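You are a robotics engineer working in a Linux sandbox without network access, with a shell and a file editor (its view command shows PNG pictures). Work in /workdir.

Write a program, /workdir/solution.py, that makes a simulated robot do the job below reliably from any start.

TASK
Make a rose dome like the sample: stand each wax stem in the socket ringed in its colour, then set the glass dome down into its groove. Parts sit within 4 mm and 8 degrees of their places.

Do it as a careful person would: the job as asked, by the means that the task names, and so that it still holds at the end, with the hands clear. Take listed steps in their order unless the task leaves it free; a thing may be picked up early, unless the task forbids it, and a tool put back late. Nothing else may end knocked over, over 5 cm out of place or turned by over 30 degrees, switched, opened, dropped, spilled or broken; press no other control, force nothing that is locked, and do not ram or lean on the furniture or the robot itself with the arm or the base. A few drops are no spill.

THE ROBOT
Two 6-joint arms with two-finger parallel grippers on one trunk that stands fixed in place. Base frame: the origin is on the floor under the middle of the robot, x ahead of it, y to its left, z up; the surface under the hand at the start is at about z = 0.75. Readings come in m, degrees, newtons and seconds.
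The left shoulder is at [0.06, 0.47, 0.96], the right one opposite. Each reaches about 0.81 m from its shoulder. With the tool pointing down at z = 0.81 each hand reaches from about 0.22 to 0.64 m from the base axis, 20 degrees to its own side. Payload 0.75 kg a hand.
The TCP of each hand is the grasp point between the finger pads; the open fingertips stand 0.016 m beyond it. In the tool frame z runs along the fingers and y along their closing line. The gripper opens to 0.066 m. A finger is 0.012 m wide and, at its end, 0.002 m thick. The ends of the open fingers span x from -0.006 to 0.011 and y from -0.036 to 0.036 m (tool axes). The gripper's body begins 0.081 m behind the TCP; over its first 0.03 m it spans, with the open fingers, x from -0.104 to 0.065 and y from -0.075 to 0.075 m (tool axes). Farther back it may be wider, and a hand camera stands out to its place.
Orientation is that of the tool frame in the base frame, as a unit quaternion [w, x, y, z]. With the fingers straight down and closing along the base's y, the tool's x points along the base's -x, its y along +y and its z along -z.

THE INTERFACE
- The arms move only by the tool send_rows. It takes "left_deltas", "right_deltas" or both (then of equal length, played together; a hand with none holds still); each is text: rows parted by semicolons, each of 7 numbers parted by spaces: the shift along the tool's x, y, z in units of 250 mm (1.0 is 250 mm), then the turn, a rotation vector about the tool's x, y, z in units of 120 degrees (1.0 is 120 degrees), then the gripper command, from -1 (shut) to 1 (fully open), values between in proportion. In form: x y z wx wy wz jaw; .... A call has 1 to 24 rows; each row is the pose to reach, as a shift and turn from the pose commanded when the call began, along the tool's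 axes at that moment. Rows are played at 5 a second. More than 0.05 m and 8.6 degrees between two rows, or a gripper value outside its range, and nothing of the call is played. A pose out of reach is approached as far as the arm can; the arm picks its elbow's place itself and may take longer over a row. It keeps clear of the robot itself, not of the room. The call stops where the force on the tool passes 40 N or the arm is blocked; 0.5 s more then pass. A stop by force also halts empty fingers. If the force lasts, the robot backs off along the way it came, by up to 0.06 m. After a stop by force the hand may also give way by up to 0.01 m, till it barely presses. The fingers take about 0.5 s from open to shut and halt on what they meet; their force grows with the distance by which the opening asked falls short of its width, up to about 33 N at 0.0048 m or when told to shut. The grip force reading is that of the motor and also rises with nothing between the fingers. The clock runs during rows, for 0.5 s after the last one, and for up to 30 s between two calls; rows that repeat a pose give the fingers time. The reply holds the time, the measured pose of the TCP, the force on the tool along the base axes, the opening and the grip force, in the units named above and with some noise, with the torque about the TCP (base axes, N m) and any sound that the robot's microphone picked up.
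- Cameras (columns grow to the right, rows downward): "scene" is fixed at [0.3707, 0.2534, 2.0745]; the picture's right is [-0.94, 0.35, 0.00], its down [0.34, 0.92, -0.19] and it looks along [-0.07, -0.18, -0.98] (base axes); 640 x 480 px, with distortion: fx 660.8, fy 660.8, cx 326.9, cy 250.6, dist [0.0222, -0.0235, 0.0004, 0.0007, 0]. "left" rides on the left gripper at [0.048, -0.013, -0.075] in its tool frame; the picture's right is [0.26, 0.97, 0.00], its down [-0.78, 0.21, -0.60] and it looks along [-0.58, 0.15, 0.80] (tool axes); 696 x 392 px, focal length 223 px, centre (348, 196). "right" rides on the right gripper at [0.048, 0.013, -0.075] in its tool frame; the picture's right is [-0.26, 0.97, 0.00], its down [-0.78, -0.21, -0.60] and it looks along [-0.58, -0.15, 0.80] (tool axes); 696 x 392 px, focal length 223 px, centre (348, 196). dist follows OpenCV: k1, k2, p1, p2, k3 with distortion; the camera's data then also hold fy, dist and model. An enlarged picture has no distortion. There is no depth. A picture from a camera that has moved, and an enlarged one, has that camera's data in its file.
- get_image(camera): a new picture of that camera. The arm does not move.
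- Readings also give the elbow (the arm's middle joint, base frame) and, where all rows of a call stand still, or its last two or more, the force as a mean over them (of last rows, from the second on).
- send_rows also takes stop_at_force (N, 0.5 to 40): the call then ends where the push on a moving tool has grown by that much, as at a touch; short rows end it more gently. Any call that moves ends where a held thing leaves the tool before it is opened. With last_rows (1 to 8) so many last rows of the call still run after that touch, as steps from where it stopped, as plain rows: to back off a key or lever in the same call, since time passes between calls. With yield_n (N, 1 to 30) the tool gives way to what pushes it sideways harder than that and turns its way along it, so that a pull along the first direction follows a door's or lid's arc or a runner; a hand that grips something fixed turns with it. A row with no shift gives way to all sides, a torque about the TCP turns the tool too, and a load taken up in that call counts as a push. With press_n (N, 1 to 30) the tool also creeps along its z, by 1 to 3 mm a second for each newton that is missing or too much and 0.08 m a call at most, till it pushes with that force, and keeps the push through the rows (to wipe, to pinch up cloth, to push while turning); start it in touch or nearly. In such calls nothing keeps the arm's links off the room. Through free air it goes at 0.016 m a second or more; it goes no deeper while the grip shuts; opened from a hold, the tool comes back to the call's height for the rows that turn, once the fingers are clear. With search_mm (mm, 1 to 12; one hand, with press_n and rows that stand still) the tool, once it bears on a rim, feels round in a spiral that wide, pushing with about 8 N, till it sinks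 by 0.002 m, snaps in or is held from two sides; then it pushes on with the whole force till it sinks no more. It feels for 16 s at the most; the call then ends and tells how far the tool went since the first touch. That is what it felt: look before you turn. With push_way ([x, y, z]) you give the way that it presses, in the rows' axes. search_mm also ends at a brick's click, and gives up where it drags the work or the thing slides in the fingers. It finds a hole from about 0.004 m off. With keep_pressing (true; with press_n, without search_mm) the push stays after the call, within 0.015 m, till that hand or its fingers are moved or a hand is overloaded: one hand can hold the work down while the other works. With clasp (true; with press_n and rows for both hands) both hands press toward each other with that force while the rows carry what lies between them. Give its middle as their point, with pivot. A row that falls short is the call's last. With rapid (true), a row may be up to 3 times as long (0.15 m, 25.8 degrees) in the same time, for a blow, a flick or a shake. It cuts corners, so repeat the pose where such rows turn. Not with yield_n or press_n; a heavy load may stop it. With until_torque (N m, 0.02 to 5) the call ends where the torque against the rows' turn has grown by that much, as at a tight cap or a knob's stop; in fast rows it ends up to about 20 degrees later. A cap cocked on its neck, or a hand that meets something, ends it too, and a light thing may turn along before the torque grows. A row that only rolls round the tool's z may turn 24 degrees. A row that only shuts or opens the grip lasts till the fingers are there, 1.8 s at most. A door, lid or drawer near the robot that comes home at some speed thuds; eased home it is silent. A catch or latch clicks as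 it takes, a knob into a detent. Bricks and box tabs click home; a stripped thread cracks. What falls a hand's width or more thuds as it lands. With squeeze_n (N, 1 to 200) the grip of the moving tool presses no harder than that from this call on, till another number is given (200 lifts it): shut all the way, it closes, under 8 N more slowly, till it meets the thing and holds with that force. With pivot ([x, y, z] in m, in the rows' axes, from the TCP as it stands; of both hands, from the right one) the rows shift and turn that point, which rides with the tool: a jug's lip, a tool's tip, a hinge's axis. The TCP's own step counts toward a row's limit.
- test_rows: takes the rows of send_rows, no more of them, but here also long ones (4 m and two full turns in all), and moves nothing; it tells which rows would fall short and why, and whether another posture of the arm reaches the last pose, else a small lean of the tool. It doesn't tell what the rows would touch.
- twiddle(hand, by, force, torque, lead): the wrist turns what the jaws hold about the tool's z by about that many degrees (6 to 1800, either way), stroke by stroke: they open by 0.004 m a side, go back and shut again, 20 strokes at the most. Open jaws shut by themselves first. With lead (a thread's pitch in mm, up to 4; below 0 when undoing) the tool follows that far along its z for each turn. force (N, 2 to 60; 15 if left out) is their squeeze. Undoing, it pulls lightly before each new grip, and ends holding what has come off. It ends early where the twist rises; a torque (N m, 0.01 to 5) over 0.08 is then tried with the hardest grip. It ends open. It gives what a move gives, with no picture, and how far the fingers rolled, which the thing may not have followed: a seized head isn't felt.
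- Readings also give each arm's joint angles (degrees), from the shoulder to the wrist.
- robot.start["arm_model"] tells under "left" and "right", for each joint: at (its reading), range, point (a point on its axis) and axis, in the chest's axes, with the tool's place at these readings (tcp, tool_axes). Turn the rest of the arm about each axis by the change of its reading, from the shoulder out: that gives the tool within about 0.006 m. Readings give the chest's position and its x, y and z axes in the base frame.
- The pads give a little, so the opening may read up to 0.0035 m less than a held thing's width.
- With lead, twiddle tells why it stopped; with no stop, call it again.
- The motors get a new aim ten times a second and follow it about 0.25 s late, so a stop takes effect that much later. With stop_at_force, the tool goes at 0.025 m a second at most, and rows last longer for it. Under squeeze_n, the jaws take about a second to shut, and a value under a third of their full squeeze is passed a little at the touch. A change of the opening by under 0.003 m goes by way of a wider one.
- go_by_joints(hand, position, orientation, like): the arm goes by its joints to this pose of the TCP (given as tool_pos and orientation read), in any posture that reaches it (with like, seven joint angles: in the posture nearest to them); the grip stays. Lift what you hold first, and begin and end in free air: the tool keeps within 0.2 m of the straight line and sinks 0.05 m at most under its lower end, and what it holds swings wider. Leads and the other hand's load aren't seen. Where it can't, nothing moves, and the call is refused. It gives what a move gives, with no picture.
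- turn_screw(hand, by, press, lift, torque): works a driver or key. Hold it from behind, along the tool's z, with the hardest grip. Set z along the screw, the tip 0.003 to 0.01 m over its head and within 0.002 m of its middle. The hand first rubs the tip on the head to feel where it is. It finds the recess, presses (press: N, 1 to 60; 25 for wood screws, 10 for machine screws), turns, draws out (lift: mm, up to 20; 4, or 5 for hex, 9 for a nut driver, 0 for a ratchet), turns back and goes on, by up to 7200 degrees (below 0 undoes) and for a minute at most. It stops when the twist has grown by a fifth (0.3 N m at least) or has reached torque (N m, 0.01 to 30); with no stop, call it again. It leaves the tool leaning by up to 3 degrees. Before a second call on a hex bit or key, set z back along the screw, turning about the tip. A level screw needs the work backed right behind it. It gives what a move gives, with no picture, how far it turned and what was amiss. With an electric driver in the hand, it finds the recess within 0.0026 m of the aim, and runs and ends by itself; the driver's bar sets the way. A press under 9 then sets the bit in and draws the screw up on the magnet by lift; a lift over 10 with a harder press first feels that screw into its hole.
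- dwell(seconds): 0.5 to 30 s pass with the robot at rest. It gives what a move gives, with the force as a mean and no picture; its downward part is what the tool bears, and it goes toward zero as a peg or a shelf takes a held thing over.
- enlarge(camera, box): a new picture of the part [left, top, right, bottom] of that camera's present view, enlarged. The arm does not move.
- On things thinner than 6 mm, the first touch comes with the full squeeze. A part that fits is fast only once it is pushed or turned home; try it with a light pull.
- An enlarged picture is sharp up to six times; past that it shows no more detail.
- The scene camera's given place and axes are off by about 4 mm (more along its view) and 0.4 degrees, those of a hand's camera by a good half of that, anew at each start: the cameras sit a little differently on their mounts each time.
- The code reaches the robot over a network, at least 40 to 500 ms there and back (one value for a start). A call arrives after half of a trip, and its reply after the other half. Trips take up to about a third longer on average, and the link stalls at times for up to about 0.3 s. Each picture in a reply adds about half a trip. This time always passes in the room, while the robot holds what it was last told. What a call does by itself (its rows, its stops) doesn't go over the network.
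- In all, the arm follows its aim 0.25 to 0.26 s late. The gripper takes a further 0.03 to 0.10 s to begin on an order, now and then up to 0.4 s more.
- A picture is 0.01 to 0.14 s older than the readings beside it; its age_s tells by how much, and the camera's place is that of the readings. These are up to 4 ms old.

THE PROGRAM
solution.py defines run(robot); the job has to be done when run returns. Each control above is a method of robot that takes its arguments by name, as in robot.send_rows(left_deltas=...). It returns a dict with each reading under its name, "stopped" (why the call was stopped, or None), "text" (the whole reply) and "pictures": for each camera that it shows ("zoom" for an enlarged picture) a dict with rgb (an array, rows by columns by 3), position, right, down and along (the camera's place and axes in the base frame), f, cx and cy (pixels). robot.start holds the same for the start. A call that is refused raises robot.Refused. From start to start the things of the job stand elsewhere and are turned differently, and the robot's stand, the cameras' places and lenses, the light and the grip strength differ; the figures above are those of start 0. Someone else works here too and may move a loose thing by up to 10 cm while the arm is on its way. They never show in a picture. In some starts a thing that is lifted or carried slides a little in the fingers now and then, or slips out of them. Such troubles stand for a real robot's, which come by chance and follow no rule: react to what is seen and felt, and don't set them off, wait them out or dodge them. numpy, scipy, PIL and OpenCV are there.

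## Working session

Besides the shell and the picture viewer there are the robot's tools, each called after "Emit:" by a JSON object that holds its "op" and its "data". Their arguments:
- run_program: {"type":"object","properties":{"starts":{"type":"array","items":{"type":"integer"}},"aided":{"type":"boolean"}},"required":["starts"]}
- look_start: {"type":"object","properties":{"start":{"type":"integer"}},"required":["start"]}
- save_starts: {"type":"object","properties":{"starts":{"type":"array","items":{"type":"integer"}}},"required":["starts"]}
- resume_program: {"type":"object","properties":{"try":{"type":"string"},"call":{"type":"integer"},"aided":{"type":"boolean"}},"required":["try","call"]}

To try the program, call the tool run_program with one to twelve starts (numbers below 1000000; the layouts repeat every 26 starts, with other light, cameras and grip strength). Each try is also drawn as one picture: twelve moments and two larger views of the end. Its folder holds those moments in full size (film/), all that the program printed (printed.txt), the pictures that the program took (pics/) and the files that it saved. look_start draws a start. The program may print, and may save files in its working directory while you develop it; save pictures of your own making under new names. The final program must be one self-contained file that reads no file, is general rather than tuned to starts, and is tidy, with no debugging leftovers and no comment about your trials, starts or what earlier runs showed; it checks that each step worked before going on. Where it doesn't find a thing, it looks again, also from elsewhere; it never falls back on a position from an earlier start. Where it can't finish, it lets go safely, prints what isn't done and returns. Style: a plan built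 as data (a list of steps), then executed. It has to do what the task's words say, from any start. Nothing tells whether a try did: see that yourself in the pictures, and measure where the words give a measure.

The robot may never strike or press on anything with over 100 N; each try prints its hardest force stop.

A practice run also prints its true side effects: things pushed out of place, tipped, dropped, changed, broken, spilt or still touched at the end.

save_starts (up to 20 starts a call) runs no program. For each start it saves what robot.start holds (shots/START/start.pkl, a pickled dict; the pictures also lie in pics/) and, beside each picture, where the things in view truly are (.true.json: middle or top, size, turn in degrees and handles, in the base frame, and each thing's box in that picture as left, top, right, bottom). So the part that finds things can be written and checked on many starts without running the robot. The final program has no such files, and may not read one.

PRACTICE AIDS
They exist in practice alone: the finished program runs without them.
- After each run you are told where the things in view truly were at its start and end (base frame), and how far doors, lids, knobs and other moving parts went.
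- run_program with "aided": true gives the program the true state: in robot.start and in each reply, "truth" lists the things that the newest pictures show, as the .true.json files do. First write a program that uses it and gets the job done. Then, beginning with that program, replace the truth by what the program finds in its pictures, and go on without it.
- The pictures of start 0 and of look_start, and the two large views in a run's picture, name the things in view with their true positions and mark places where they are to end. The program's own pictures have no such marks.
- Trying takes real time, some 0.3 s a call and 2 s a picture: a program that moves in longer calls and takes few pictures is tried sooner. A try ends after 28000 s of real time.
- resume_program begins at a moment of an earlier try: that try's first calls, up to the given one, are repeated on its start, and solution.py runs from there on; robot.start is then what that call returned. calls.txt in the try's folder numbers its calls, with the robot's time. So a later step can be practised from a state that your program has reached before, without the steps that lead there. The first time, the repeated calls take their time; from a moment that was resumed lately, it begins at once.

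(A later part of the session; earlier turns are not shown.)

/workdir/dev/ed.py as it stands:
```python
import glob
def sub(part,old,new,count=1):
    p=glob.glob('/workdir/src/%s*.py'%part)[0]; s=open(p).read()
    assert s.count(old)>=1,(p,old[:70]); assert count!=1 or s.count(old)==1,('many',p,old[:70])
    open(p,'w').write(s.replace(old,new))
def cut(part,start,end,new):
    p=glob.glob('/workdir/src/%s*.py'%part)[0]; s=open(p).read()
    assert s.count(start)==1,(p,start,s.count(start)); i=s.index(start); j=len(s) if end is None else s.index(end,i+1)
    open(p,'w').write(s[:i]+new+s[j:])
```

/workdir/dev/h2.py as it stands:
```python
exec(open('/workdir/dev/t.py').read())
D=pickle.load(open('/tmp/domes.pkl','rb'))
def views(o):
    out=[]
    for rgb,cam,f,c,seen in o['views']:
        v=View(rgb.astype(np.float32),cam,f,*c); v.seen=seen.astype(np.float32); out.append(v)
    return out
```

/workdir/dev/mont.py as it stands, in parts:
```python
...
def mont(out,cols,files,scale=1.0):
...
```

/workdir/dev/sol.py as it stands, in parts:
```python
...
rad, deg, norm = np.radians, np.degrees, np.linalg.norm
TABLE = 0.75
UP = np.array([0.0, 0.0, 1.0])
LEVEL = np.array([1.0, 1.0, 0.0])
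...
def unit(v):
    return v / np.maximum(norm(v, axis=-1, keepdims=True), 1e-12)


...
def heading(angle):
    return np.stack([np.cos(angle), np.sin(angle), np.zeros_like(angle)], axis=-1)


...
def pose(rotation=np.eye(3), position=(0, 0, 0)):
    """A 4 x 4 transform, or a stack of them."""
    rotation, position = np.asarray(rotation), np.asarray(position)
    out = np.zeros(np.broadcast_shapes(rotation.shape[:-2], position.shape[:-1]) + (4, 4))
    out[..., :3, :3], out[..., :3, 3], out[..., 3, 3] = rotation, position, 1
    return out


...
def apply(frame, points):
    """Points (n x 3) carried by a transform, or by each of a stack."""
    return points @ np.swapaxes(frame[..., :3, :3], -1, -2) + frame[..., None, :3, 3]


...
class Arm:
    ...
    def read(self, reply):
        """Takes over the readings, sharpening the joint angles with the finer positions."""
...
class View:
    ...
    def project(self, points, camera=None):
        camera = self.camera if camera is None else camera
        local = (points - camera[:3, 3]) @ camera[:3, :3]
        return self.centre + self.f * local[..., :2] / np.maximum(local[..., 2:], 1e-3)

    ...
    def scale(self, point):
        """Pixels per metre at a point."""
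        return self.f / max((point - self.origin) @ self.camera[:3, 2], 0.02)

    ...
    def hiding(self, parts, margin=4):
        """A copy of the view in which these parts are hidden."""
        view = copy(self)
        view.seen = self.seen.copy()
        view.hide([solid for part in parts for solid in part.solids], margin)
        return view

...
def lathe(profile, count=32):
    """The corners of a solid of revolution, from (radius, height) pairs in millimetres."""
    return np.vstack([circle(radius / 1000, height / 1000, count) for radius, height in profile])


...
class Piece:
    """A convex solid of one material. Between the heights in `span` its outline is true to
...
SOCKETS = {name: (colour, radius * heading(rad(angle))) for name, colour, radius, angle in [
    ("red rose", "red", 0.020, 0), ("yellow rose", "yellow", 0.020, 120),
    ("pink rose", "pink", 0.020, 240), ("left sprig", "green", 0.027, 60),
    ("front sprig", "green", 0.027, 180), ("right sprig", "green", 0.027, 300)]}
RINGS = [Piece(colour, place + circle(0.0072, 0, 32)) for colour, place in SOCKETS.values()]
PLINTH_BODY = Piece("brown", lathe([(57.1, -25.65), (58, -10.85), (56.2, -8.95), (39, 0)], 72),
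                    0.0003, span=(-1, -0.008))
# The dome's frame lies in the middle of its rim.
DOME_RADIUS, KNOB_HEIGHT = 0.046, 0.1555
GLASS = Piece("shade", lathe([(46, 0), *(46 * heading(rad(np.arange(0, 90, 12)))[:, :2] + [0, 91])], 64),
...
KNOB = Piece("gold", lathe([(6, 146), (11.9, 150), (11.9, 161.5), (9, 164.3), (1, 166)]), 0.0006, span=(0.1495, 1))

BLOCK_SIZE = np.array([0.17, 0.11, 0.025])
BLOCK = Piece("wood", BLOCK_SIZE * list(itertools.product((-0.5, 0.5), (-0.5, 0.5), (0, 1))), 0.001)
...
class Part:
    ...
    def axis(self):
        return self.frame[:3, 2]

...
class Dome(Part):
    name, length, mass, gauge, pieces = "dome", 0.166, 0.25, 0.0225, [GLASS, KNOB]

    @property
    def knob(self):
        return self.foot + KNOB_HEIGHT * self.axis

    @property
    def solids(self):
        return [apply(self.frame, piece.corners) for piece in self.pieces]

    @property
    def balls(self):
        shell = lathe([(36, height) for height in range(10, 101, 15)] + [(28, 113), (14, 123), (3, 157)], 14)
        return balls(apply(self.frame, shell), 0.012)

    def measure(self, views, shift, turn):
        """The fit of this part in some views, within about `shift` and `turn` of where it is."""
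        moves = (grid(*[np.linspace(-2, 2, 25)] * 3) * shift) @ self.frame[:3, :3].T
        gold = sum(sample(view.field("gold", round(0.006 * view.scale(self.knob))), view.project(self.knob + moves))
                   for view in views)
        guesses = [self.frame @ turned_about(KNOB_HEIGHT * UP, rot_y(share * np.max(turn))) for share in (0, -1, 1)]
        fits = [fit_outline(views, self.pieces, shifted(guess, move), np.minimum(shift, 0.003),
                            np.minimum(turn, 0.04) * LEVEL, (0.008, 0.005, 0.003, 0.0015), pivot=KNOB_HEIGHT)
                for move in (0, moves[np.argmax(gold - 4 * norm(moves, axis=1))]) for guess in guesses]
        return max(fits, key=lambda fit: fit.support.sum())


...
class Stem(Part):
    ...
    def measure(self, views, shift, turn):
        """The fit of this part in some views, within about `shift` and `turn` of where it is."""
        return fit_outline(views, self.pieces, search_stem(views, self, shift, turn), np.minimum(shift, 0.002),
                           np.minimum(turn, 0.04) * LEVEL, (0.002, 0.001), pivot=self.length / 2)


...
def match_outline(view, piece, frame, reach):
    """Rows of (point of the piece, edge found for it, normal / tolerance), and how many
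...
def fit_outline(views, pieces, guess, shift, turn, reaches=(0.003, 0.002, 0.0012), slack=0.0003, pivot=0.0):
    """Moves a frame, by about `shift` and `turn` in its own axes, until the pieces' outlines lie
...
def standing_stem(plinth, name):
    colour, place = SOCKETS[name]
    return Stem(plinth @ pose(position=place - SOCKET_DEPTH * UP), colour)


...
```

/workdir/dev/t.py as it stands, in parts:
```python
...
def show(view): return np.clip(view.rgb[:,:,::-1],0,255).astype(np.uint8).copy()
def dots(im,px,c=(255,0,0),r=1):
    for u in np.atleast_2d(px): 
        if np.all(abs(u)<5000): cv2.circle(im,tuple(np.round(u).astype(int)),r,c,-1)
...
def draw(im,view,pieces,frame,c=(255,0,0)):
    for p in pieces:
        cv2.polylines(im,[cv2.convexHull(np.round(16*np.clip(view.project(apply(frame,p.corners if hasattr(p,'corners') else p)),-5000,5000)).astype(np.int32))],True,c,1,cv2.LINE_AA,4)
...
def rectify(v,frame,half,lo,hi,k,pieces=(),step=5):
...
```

View /workdir/dev/m.png

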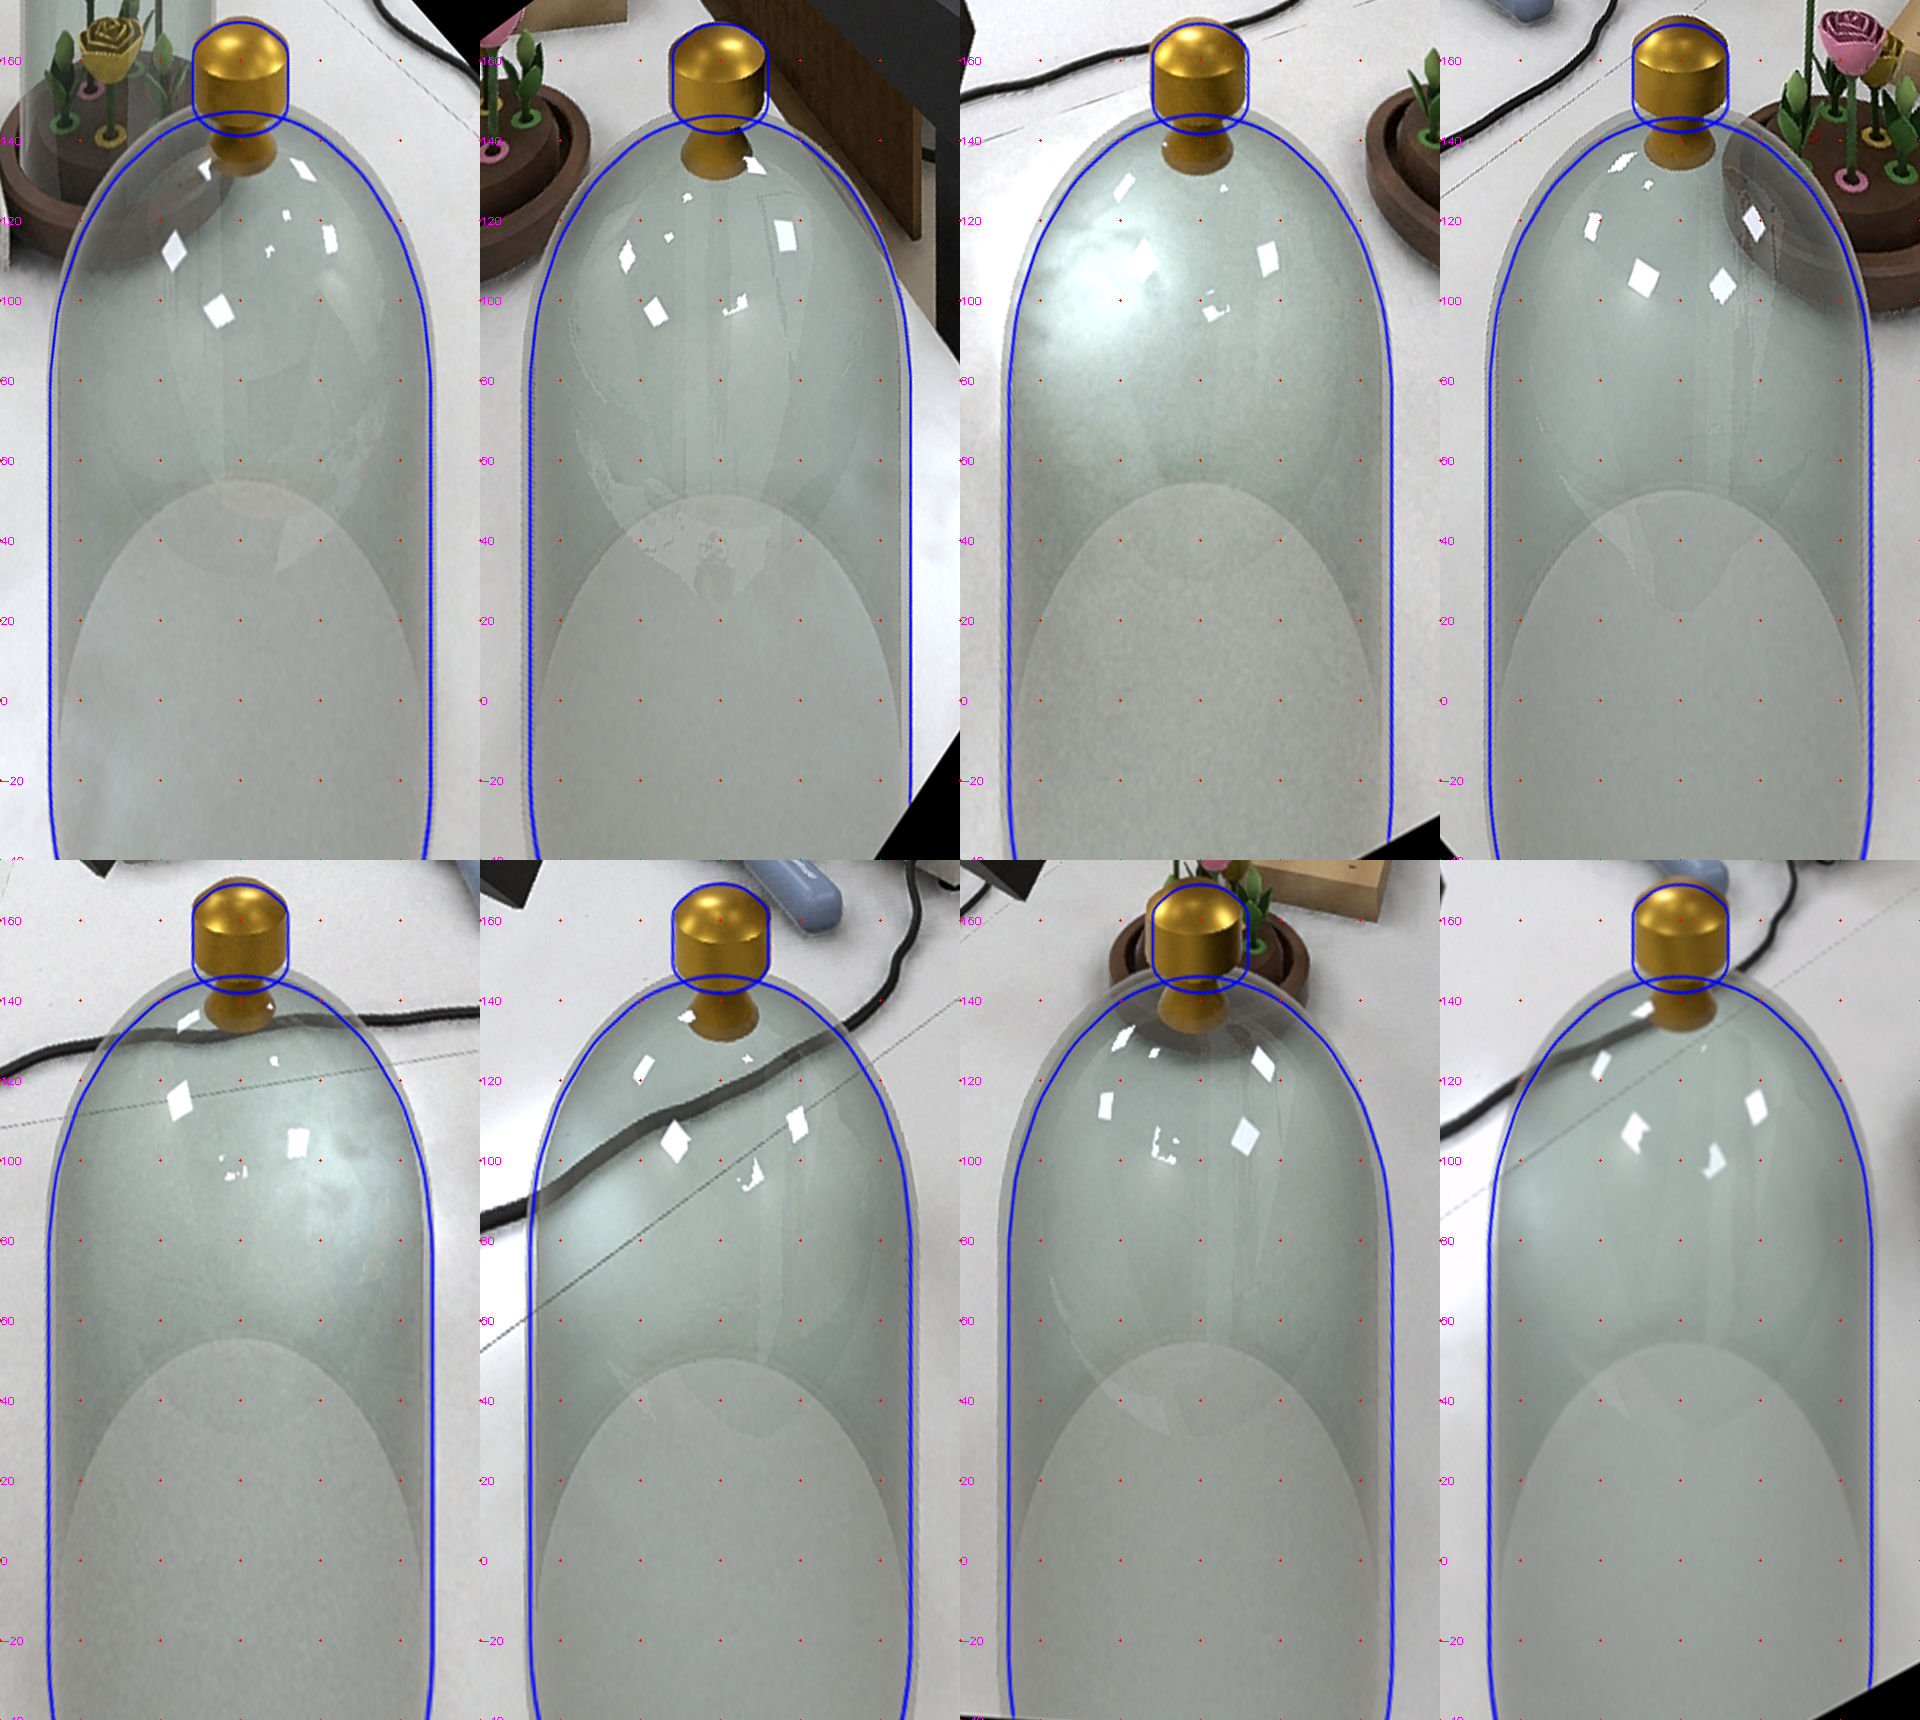

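```bash
cd /workdir; cat > /tmp/x.py <<'EOF'
exec(open('/workdir/dev/h2.py').read())
from scipy.optimize import least_squares
np.set_printoptions(precision=2)
S=[(o,views(o)) for o in D if o['kind']=='table' and o['tilt']==0 and norm(o['middle'][:2]-o['guess'][:2,3])<.005]
print(len(S))
def glass(R,H,C): return Piece("shade", lathe([(R,0),*(heading(rad(np.arange(0,90,6)))[:,:2]*[R,C]+[0,H])],64),0.0005,clarity=0.04)
x=np.array([47,92,47.]); fr=[pose(position=o['middle']*LEVEL+TABLE*UP) for o,_ in S]
for it in range(4):
    G=glass(*x); A=[];b=[];zs=[]
    for k,(o,vs) in enumerate(S):
        fr[k]=fit_outline(vs,[G],fr[k],0.002*LEVEL,0,(0.002,0.001),slack=0).frame
        for v in vs:
            rows,_=match_outline(v,G,fr[k],0.0012); n=unit(rows[:,5:]); P=rows[:,:3]; sc=v.scale(fr[k][:3,3]+.08*UP)/1000
            def m(P): return np.sum((v.project(apply(fr[k],P))-rows[:,3:5])*n,axis=1)/sc
            m0=m(P); top=np.maximum(P[:,2]*1000-x[1],0)/x[2]
            A.append(np.c_[m(P*[1+1/x[0],1+1/x[0],1])-m0,m(P+np.outer(P[:,2]>.08,UP)/1000)-m0,m(P+np.outer(top,UP)/1000)-m0]); b.append(m0); zs.append(P[:,2])
    A=np.vstack(A);b=np.concatenate(b);zs=np.concatenate(zs)
    r=least_squares(lambda d:A@d+b,np.zeros(3),loss='cauchy',f_scale=.3); x=x+r.x; print(x,np.median(abs(r.fun)))
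for z in range(0,140,6): 
    s=(zs*1000>=z-1e-6)&(zs*1000<z+6); print(z,s.sum(),'%.2f'%np.median(r.fun[s]),end=' | ')
print(); print(np.array([1000*(f[:2,3]-o['middle'][:2]) for f,(o,_) in zip(fr,S)]).T)
ims=[rectify(vs[k%2],f,22,125,175,10,[glass(*x),KNOB],5) for k,(f,(o,vs)) in enumerate(zip(fr,S))][::4][:12]
mont('dev/m.png',4,ims,1)
pickle.dump(fr,open('/tmp/fr.pkl','wb'))
EOF
python3 /tmp/x.py
```

```text
41
[47.03 94.24 44.14] 0.26684782520760186
[47.04 93.71 46.29] 0.23655595373348043
[47.06 93.06 47.89] 0.21437260320724444
[47.05 93.04 48.01] 0.20568466168793625
0 5141 -0.04 | 6 453 -0.15 | 12 453 -0.10 | 18 449 -0.06 | 24 460 -0.03 | 30 454 -0.01 | 36 443 0.00 | 42 450 0.00 | 48 456 0.02 | 54 449 0.03 | 60 452 0.05 | 66 453 0.05 | 72 455 0.05 | 78 449 0.07 | 84 448 0.09 | 90 686 0.08 | 96 941 0.04 | 102 1319 0.03 | 108 907 0.05 | 114 963 0.07 | 120 1565 0.08 | 126 2037 0.06 | 132 175 0.08 | 138 4 -0.31 | 
[[ 0.5  -0.23 -0.03  0.51  1.71  0.72  1.34  0.4   0.65  1.1   1.02 -0.01  0.21  1.75  0.77  0.98  1.37  0.4  -0.5  -1.19 -0.79 -0.75 -0.33  0.86  1.72  0.77  1.13  1.79  1.03 -1.5  -1.21 -0.71
  -0.26 -1.07  1.68  1.78  0.16  0.14  0.16  1.1   0.97]
 [-0.51 -0.38 -0.25 -0.75  0.15 -0.16  0.36 -1.14 -2.09 -0.55 -1.04 -1.04 -1.18 -0.57 -0.63  0.35 -0.63  0.1   0.18 -0.14 -0.53  1.15 -0.27 -0.06  0.87  0.51  0.37  0.48  0.58 -0.83 -1.11 -1.42
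  -1.2  -0.96 -0.49 -1.09  0.67  0.58  0.53 -0.24 -0.45]]
```

View /workdir/dev/m.png

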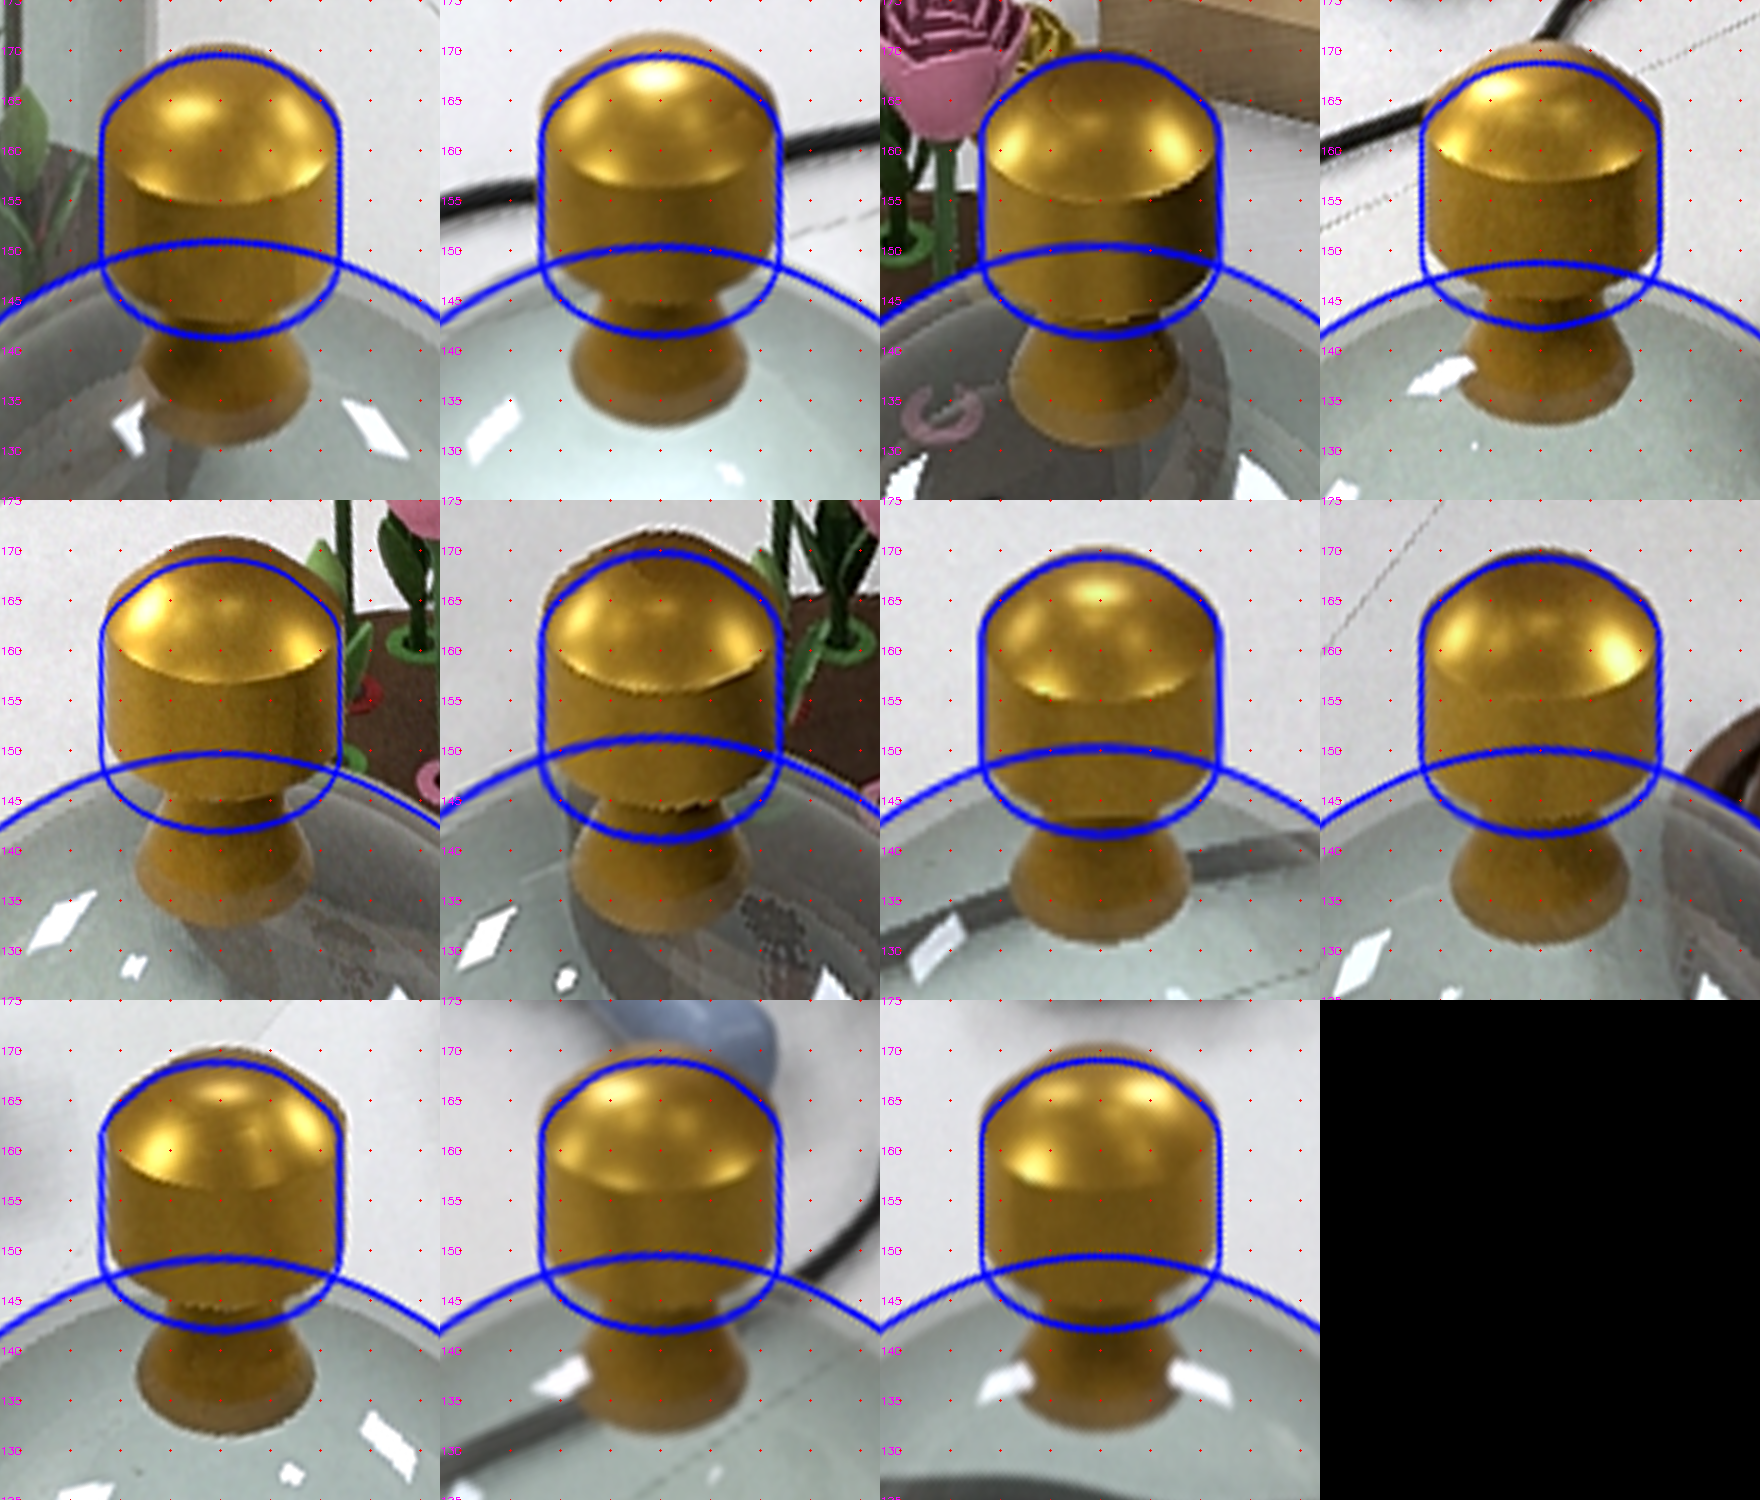

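```bash
cd /workdir; cp -r src /tmp/src_bak3; cat > /tmp/e.py <<'EOF'
exec(open('/workdir/dev/ed.py').read())
cut('40','DOME_RADIUS, KNOB_HEIGHT =','BLOCK_SIZE =','''DOME_RADIUS, KNOB_HEIGHT = 0.047, 0.157
GLASS = Piece("shade", lathe([(47, 0), *(47 * heading(rad(np.arange(0, 90, 12)))[:, :2] + [0, 93.7])], 64),
              0.0005, clarity=0.04)
KNOB = Piece("gold", lathe([(6, 149), (12, 151.3), (12, 163), (8.5, 165.8), (1, 167)]), 0.0005, span=(0.151, 1))

''')
sub('40','"dome", 0.166,','"dome", 0.167,')
sub('40','''lathe([(36, height) for height in range(10, 101, 15)] + [(28, 113), (14, 123), (3, 157)], 14)''','''lathe([(37, height) for height in range(10, 101, 15)] + [(30, 115), (15, 127), (3, 158)], 14)''')
EOF
python3 /tmp/e.py; cat > dev/h3.py <<'EOF'
exec(open('/workdir/dev/h2.py').read())
np.set_printoptions(precision=1,sign=' ',floatmode='fixed')
ims=[]
for o in D:
    if o['kind']!=sys.argv[1] or o['tilt']>20: continue
    vs=views(o); d=Dome(o['guess'])
    if o['kind']=='table': f=Dome(pose(position=d.foot*LEVEL+TABLE*UP)).measure(vs,0.014,0.01)
    if o['kind']=='seated': f=d.measure(vs,0.004,0.05)
    if o['kind']=='held':
        vs=[v.hiding([standing_stem(o['plinth'],n) for n in SOCKETS],2) for v in vs]; f=d.measure(vs,np.array([.005,.001,.005]),np.array([.01,.09,.01]))
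    e=Dome(f.frame); print(o['run'][-2:],o['key'][0],'err',1000*(e.middle-o['middle']),'foot',1000*(e.foot-o['plinth'][:3,3]),'tilt',deg(e.axis[:2]),o['tilt'],f.support.ravel())
EOF
python3 dev/h3.py table; python3 dev/h3.py seated;
```

```text
28 594 err [ 0.4 -0.8  0.5] foot [ -29.9 -167.2  -28.0] tilt [ 0.3  0.3] 0 [ 0.9  0.5  1.0  0.1]
28 616 err [-0.4 -0.6 -0.2] foot [ -30.4 -167.0  -28.7] tilt [ 0.0  0.2] 0 [ 0.9  0.4  0.9  0.1]
28 638 err [ 0.2 -0.5 -1.0] foot [ -30.5 -167.0  -29.5] tilt [ 0.5  0.3] 0 [ 0.9  0.5  0.8  0.4]
28 725 err [ 0.5 -0.9 -0.2] foot [ -35.1 -169.3  -28.7] tilt [ 0.4  0.3] 0 [ 0.9  0.5  0.9  0.2]
28 748 err [ 1.2  0.2  1.5] foot [ -33.4 -167.7  -27.0] tilt [-0.2 -0.1] 0 [ 0.9  0.0  0.9  0.3]
28 767 err [ 0.7 -0.1 -0.8] foot [ -34.9 -168.4  -29.3] tilt [ 0.4  0.2] 0 [ 0.9  0.4  0.8  0.3]
29 619 err [ 1.8  0.4 -1.7] foot [ -50.9 -198.7  -30.2] tilt [ 0.5  0.1] 0 [ 0.8  0.5  0.9  0.4]
29 708 err [ -7.1 -16.0   5.9] foot [ -68.2 -145.3  -21.2] tilt [-4.8 -9.4] 0 [ 0.7  0.2  0.2  0.0]
29 730 err [ 1.5 -0.9 -0.9] foot [ -67.4 -143.5  -29.3] tilt [ 0.6 -0.2] 0 [ 0.9  0.5  0.9  0.4]
29 810 err [ 0.8 -1.8 -0.4] foot [ -70.1 -147.2  -28.9] tilt [-0.1  0.3] 0 [ 0.9  0.3  0.9  0.4]
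29 833 err [ 1.1 -0.2 -1.5] foot [ -70.4 -145.3  -30.0] tilt [ 0.4  0.1] 0 [ 0.9  0.5  0.9  0.5]
29 921 err [ 2.2 -1.5 -0.8] foot [ -73.3 -144.1  -29.3] tilt [ 0.3 -0.3] 0 [ 0.9  0.4  1.0  0.4]
30 657 err [ 0.3 -1.5  0.3] foot [ -60.9 -202.7  -28.2] tilt [ 0.2  0.2] 0 [ 0.9  0.3  0.9  0.5]
30 677 err [ 0.9 -1.6 -0.6] foot [ -60.4 -202.5  -29.1] tilt [ 0.2 -0.1] 0 [ 0.9  0.3  0.9  0.4]
30 773 err [ 2.6 -0.7 -0.8] foot [ -57.0 -198.8  -29.3] tilt [ 0.4  0.1] 0 [ 0.9  0.5  0.9  0.4]
30 794 err [ 0.7 -0.1  0.1] foot [ -58.1 -198.3  -28.4] tilt [-0.1  0.1] 0 [ 0.9  0.4  0.9  0.2]
30 879 err [ 0.9  0.4  0.3] foot [ -57.5 -198.3  -28.2] tilt [ 0.3 -0.2] 0 [ 0.9  0.2  0.8  0.5]
30 975 err [ 1.6 -0.7 -0.2] foot [ -54.9 -200.0  -28.7] tilt [ 0.3  0.2] 0 [ 0.9  0.4  0.9  0.4]
33 686 err [ 0.6  0.2  0.4] foot [ -25.1 -174.8  -28.1] tilt [ 0.5  0.0] 0 [ 0.9  0.4  0.9  0.2]
33 773 err [ 0.3 -0.9 -0.1] foot [ -28.1 -178.1  -28.6] tilt [ 0.2  0.1] 0 [ 0.9  0.3  1.0  0.4]
33 792 err [-1.0  0.4 -0.9] foot [ -29.3 -176.8  -29.4] tilt [ 0.2  0.2] 0 [ 0.8  0.4  0.8  0.5]
33 877 err [-1.0  0.1 -0.2] foot [ -31.6 -179.1  -28.7] tilt [ 0.4  0.2] 0 [ 0.9  0.6  0.9  0.4]
33 964 err [-0.6  1.4 -0.2] foot [ -35.6 -181.3  -28.7] tilt [ 0.0  0.5] 0 [ 0.9  0.4  0.9  0.5]
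33 1056 err [-1.0 -0.5 -0.4] foot [ -43.6 -181.6  -28.9] tilt [ 0.4  0.0] 0 [ 0.9  0.3  0.9  0.4]
35 610 err [ 0.9  0.0  0.3] foot [  27.0 -177.8  -28.2] tilt [-0.1 -0.1] 0 [ 0.9  0.1  0.9  0.4]
35 699 err [ 1.0  0.6 -0.2] foot [  26.4 -181.1  -28.7] tilt [-0.3 -0.2] 0 [ 0.9  0.4  0.9  0.4]
35 782 err [ 1.4  0.6 -0.4] foot [  22.9 -182.1  -28.9] tilt [ 0.4 -0.3] 0 [ 0.9  0.2  0.9  0.3]
35 803 err [ 1.1  0.2 -0.1] foot [  22.7 -182.5  -28.5] tilt [ 0.2 -0.2] 0 [ 0.9  0.4  0.8  0.2]
35 891 err [ 1.0  0.6 -0.6] foot [  23.2 -184.0  -29.1] tilt [-0.1 -0.3] 0 [ 0.8  0.4  0.9  0.4]
35 908 err [ 1.5  0.6 -0.4] foot [  22.9 -184.1  -28.9] tilt [ 0.4 -0.2] 0 [ 0.9  0.5  0.9  0.2]
37 599 err [-1.7 -0.7  0.1] foot [  78.0 -167.0  -28.4] tilt [ 0.2  0.2] 0 [ 0.9  0.3  1.0  0.1]
37 620 err [-0.7 -1.1 -0.0] foot [  78.8 -167.3  -28.5] tilt [ 0.4  0.2] 0 [ 0.9  0.2  0.9  0.5]
37 715 err [ 5.7 -0.1 -1.1] foot [  86.2 -163.3  -29.6] tilt [ 0.4  0.1] 0 [ 0.9  0.3  0.9  0.4]
37 737 err [-0.3 -1.3 -0.9] foot [  80.2 -164.3  -29.4] tilt [ 0.4  0.0] 0 [ 0.9  0.2  0.9  0.4]
37 759 err [-0.1 -1.4 -0.0] foot [  80.5 -164.6  -28.5] tilt [ 0.3  0.1] 0 [ 0.9  0.2  0.9  0.4]
37 856 err [-0.6 -1.2 -0.2] foot [  81.0 -158.3  -28.7] tilt [ 0.3  0.1] 0 [ 0.8  0.4  0.9  0.2]
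43 616 err [ 1.3 -0.1 -1.1] foot [ -73.1 -203.6  -29.6] tilt [ 0.3  0.3] 0 [ 0.9  0.4  0.9  0.5]
43 698 err [ 1.9 -1.1 -0.0] foot [ -76.6 -201.2  -28.5] tilt [ 0.3  0.1] 0 [ 0.9  0.4  0.9  0.4]
50 676 err [-0.0  0.6  1.1] foot [  41.5 -168.4  -27.4] tilt [ 0.3 -0.0] 0 [ 0.9  0.2  0.9  0.1]
50 700 err [ 0.1  0.3  1.2] foot [  41.9 -168.3  -27.3] tilt [ 0.1 -0.3] 0 [ 0.9  0.1  0.9  0.4]
50 724 err [-0.2  0.1 -0.0] foot [  41.9 -168.4  -28.5] tilt [-0.1 -0.3] 0 [ 0.9  0.1  0.9  0.3]
50 816 err [ 1.1 -0.3  0.1] foot [  41.6 -170.8  -28.4] tilt [ 0.3 -0.3] 0 [ 0.9  0.0  0.9  0.5]
50 912 err [ 0.7 -0.7  0.3] foot [  38.7 -172.3  -28.2] tilt [-0.0 -0.3] 0 [ 0.9  0.0  0.9  0.4]
50 986 err [ 3.9 -1.0 -2.3] foot [  5.4  -1.8 -20.8] tilt [-1.0  0.5] 0 [ 0.7  0.4  0.8  0.4]
50 986 err [ 4.1 -0.6 -1.2] foot [  6.2  -1.3 -19.7] tilt [-1.4  0.5] 0 [ 0.6  0.4  0.8  0.3  0.7  0.3]
50 986 err [ 1.2  0.5 -0.4] foot [  3.1  -0.1 -18.9] tilt [-1.3  0.4] 0 [ 0.6  0.4  0.7  0.3  0.7  0.2  0.6  0.5]
50 1028 err [ 1.8 -0.1 -1.9] foot [  5.1   0.7 -20.3] tilt [-2.3 -0.5] 0 [ 0.5  0.3  0.7  0.3]
50 1028 err [ 3.9 -0.2 -2.2] foot [  7.5   0.2 -20.7] tilt [-2.5 -0.3] 0 [ 0.6  0.4  0.7  0.2  0.8  0.4]
50 1028 err [ 2.1  0.1 -1.6] foot [  5.6   0.5 -20.0] tilt [-2.4 -0.3] 0 [ 0.5  0.3  0.7  0.3  0.8  0.4  0.6  0.5]
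50 1055 err [ 0.0  0.9  0.4] foot [  1.5   2.8 -18.1] tilt [-1.0 -1.3] 0 [ 0.8  0.5  0.8  0.4]
```

```bash
cd /workdir; python3 dev/h3.py held | awk 'NR%2==0'
```

```text
28 677 err [ 1.2  1.5 -0.1] foot [   2.4    7.3  107.5] tilt [-0.8 -3.3] 3 [ 0.7  0.2  0.8  0.5]
28 694 err [-0.3 -1.5 -1.0] foot [ 3.8  1.4  1.6] tilt [-1.4 -0.6] 2 [ 0.6  0.0  0.8  1.0]
28 808 err [-0.3  0.7 -2.3] foot [   4.2    6.5  103.4] tilt [-2.4 -4.0] 3 [ 0.6  0.0  0.6  0.5]
28 827 err [ 0.6  3.8 -2.9] foot [ 2.3  8.3  5.9] tilt [-1.2 -3.8] 4 [ 0.5  0.0  0.6  0.8]
29 655 err [ 1.0 -0.1 -2.8] foot [ -0.7  -0.7 103.7] tilt [-0.2  0.4] 1 [ 0.7  0.0  1.0  0.9]
29 672 err [-0.6 -0.2  0.4] foot [-1.3 -1.9 -2.1] tilt [-0.2  0.5] 1 [ 0.7  0.0  1.0  0.9]
29 761 err [-0.7 -0.2  0.5] foot [  2.6  -6.2 107.1] tilt [-0.9  2.1] 3 [ 1.0  0.0  1.0  1.0]
29 777 err [ 0.7 -1.0  0.3] foot [ 2.2 -1.5 -1.2] tilt [-1.0  0.3] 1 [ 0.7  0.0  1.0  0.9]
29 870 err [-0.4  0.2  0.3] foot [ -1.7   0.1 104.8] tilt [ 0.9  0.0] 1 [ 0.9  0.0  1.0  0.9]
29 886 err [ 0.8 -1.2  0.1] foot [ 0.1 -3.3 -1.4] tilt [-0.2  2.2] 2 [ 0.8  0.6  1.0  0.9]
30 716 err [ 0.6 -2.4 -2.4] foot [  2.9  -7.7 106.2] tilt [-0.3  3.0] 1 [ 0.9  0.0  0.4  0.6]
30 738 err [-1.3  0.1  0.1] foot [-0.0 -4.9  5.6] tilt [-0.2  1.4] 1 [ 0.7  0.0  0.6  0.7]
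30 829 err [ 0.8 -0.4  0.6] foot [ -1.0  -2.7 109.1] tilt [ 0.6  0.8] 1 [ 0.8  0.5  1.0  0.7]
30 847 err [ 0.5  0.1 -1.4] foot [ 0.6  0.1 -3.8] tilt [ 0.6  0.7] 1 [ 0.7  0.0  0.9  1.0]
30 918 err [ 1.8 -1.3 -2.5] foot [  2.9  -0.8 108.1] tilt [-1.4  0.3] 2 [ 0.8  0.0  0.6  0.5]
30 940 err [ 0.6  1.0 -1.6] foot [ 0.4 -2.5  6.9] tilt [-0.6  1.0] 1 [ 0.8  0.0  0.7  0.7]
30 1015 err [-1.0  0.5  0.4] foot [  0.3  -0.6 104.9] tilt [ 0.4  0.8] 1 [ 1.0  0.0  1.0  0.7]
30 1035 err [-0.3  1.6 -2.2] foot [ 4.0  2.1  1.3] tilt [-0.9 -0.4] 1 [ 0.6  0.5  0.9  1.0]
33 721 err [-0.5 -0.5  0.5] foot [  1.6  -1.0 109.0] tilt [-0.7  0.3] 1 [ 0.9  0.0  1.0  1.0]
33 737 err [-0.3 -1.0  0.7] foot [-1.2 -3.4 -1.8] tilt [-0.1  0.9] 1 [ 0.7  0.0  1.0  0.9]
33 828 err [-0.7 -1.0  0.6] foot [  3.3  -1.3 109.1] tilt [-1.4  0.3] 1 [ 0.7  0.0  1.0  0.9]
33 844 err [-0.1 -1.5  0.1] foot [ 0.1 -3.0 -2.3] tilt [-0.2  1.7] 1 [ 0.6  0.1  1.0  1.0]
33 910 err [-0.7 -0.4 -0.1] foot [ -2.0  -0.7 104.4] tilt [ 0.8  0.2] 1 [ 0.7  0.0  0.9  1.0]
33 926 err [-0.7 -0.8  0.1] foot [ 0.3 -0.0 -2.4] tilt [-0.7  0.2] 1 [ 0.6  0.0  1.0  1.0]
33 1004 err [-0.7  1.2  0.6] foot [  3.5  -1.3 109.1] tilt [-1.5  0.3] 2 [ 0.8  0.0  0.9  1.0]
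33 1020 err [ 0.0 -0.0 -0.0] foot [-0.5 -3.5 -2.5] tilt [-0.3  1.0] 1 [ 0.7  0.3  1.0  1.0]
35 648 err [ 0.2 -1.2 -0.5] foot [  2.8  -1.6 110.1] tilt [-1.1  0.3] 1 [ 0.6  0.0  1.0  0.8]
35 667 err [ 0.3 -1.3 -0.4] foot [-1.7 -2.9 -0.9] tilt [ 0.7  1.1] 1 [ 0.6  0.9  1.0  1.0]
35 733 err [-0.2 -0.5 -0.6] foot [ -2.6  -1.3 107.9] tilt [ 1.0  0.6] 1 [ 0.9  0.0  0.9  0.9]
35 749 err [ 0.0  0.1 -0.1] foot [-0.5 -0.4 -1.6] tilt [-0.3  1.0] 2 [ 0.6  0.0  1.0  1.0]
35 842 err [ 0.6 -1.0 -0.1] foot [ -1.8  -0.7 103.4] tilt [ 0.9  0.5] 1 [ 0.9  0.8  1.0  0.8]
35 858 err [-0.2 -0.8  0.1] foot [-0.9 -2.0 -1.4] tilt [ 0.5  0.8] 1 [ 0.7  0.2  1.0  1.0]
35 947 err [ 0.4 -1.5 -0.6] foot [  3.3  -2.7 107.9] tilt [-1.3  0.8] 1 [ 0.8  0.0  1.0  1.0]
35 966 err [ 0.5 -0.7 -0.0] foot [-1.4 -2.0 -1.5] tilt [ 0.7  0.9] 1 [ 0.6  0.0  0.9  1.0]
37 660 err [ 2.2 -2.3 -3.0] foot [  2.0 -10.1 104.7] tilt [ 0.1  4.0] 2 [ 0.9  0.0  0.6  0.5]
37 681 err [ 4.1 -2.2 -1.7] foot [ 9.2 -4.3  1.9] tilt [-2.8  1.5] 5 [ 0.6  0.0  0.6  0.9]
37 801 err [ 0.6  1.3  0.8] foot [ -4.5   0.7 112.4] tilt [ 2.1 -0.2] 0 [ 0.7  0.0  0.6  0.4]
37 820 err [-0.2  0.7 -0.7] foot [-1.8 -0.5  3.8] tilt [-0.2 -0.5] 1 [ 0.6  0.6  0.7  0.8]
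37 895 err [ 2.0  0.9 -2.4] foot [ -1.4  -3.7 107.2] tilt [ 1.6  2.5] 2 [ 0.9  0.0  0.7  0.4]
37 914 err [-0.2  0.8  0.1] foot [ 0.6 -2.4  0.6] tilt [-1.3 -0.5] 1 [ 0.7  0.5  0.7  0.7]
43 648 err [ 0.6 -0.9 -0.3] foot [ -1.2  -0.4 107.3] tilt [ 0.5  0.4] 1 [ 0.7  0.0  0.8  1.0]
43 664 err [-0.3 -0.4  0.1] foot [ 0.7 -2.0 -1.4] tilt [-0.7  0.4] 1 [ 0.6  0.0  0.9  1.0]
50 765 err [-0.6 -0.9  1.7] foot [ -2.3  -2.9 107.3] tilt [ 1.1  1.4] 2 [ 0.9  0.4  1.0  0.7]
50 782 err [-0.5 -0.0  1.0] foot [-0.1  0.4 -2.5] tilt [ 0.4  0.4] 1 [ 0.8  0.0  0.9  0.9]
50 859 err [-0.5 -1.0  1.0] foot [ -1.2  -1.5 103.5] tilt [ 1.1  1.0] 2 [ 0.8  0.0  1.0  0.7]
50 877 err [ 0.1 -1.7  1.1] foot [ 0.7 -2.8 -1.4] tilt [ 0.3  1.4] 1 [ 0.7  0.5  0.9  0.9]
50 950 err [ 1.5 -0.4 -1.2] foot [  0.7  -5.8 109.3] tilt [-0.1  1.6] 3 [ 0.7  0.7  0.7  0.6]
50 969 err [ 0.8  1.2 -1.4] foot [-0.4  0.1  1.1] tilt [ 0.1  0.0] 2 [ 0.6  0.0  0.7  0.8]
```

```bash
cd /workdir; cat > dev/h4.py <<'EOF'
exec(open('/workdir/dev/h2.py').read())
ims=[]
for a in sys.argv[1:]:
    r,n=a.split(':'); o=[o for o in D if o['run'][-2:]==r and o['key'][0]==int(n)][0]
    vs=views(o); d=Dome(o['guess'])
    if o['kind']=='table': f=Dome(pose(position=d.foot*LEVEL+TABLE*UP)).measure(vs,0.014,0.01)
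    if o['kind']=='seated': f=d.measure(vs,0.004,0.05)
    if o['kind']=='held':
        vs=[v.hiding([standing_stem(o['plinth'],n) for n in SOCKETS],2) for v in vs]; f=d.measure(vs,np.array([.005,.001,.005]),np.array([.01,.09,.01]))
    for k,v in enumerate(vs):
        im=show(v); draw(im,v,d.pieces,f.frame)
        for p in d.pieces: dots(im,match_outline(v,p,f.frame,.002)[0][:,3:5],(0,0,255))
        draw(im,v,[PLINTH_BODY]+RINGS,o['plinth'],(0,255,255))
        cv2.putText(im,a+str(f.support[k].round(1)),(5,18),0,.55,(255,0,255),2); ims.append(im)
mont('dev/m.png',2,ims,1.15)
EOF
python3 dev/h4.py 50:816 28:808 37:660 50:1028
```

```text
(no output)
```

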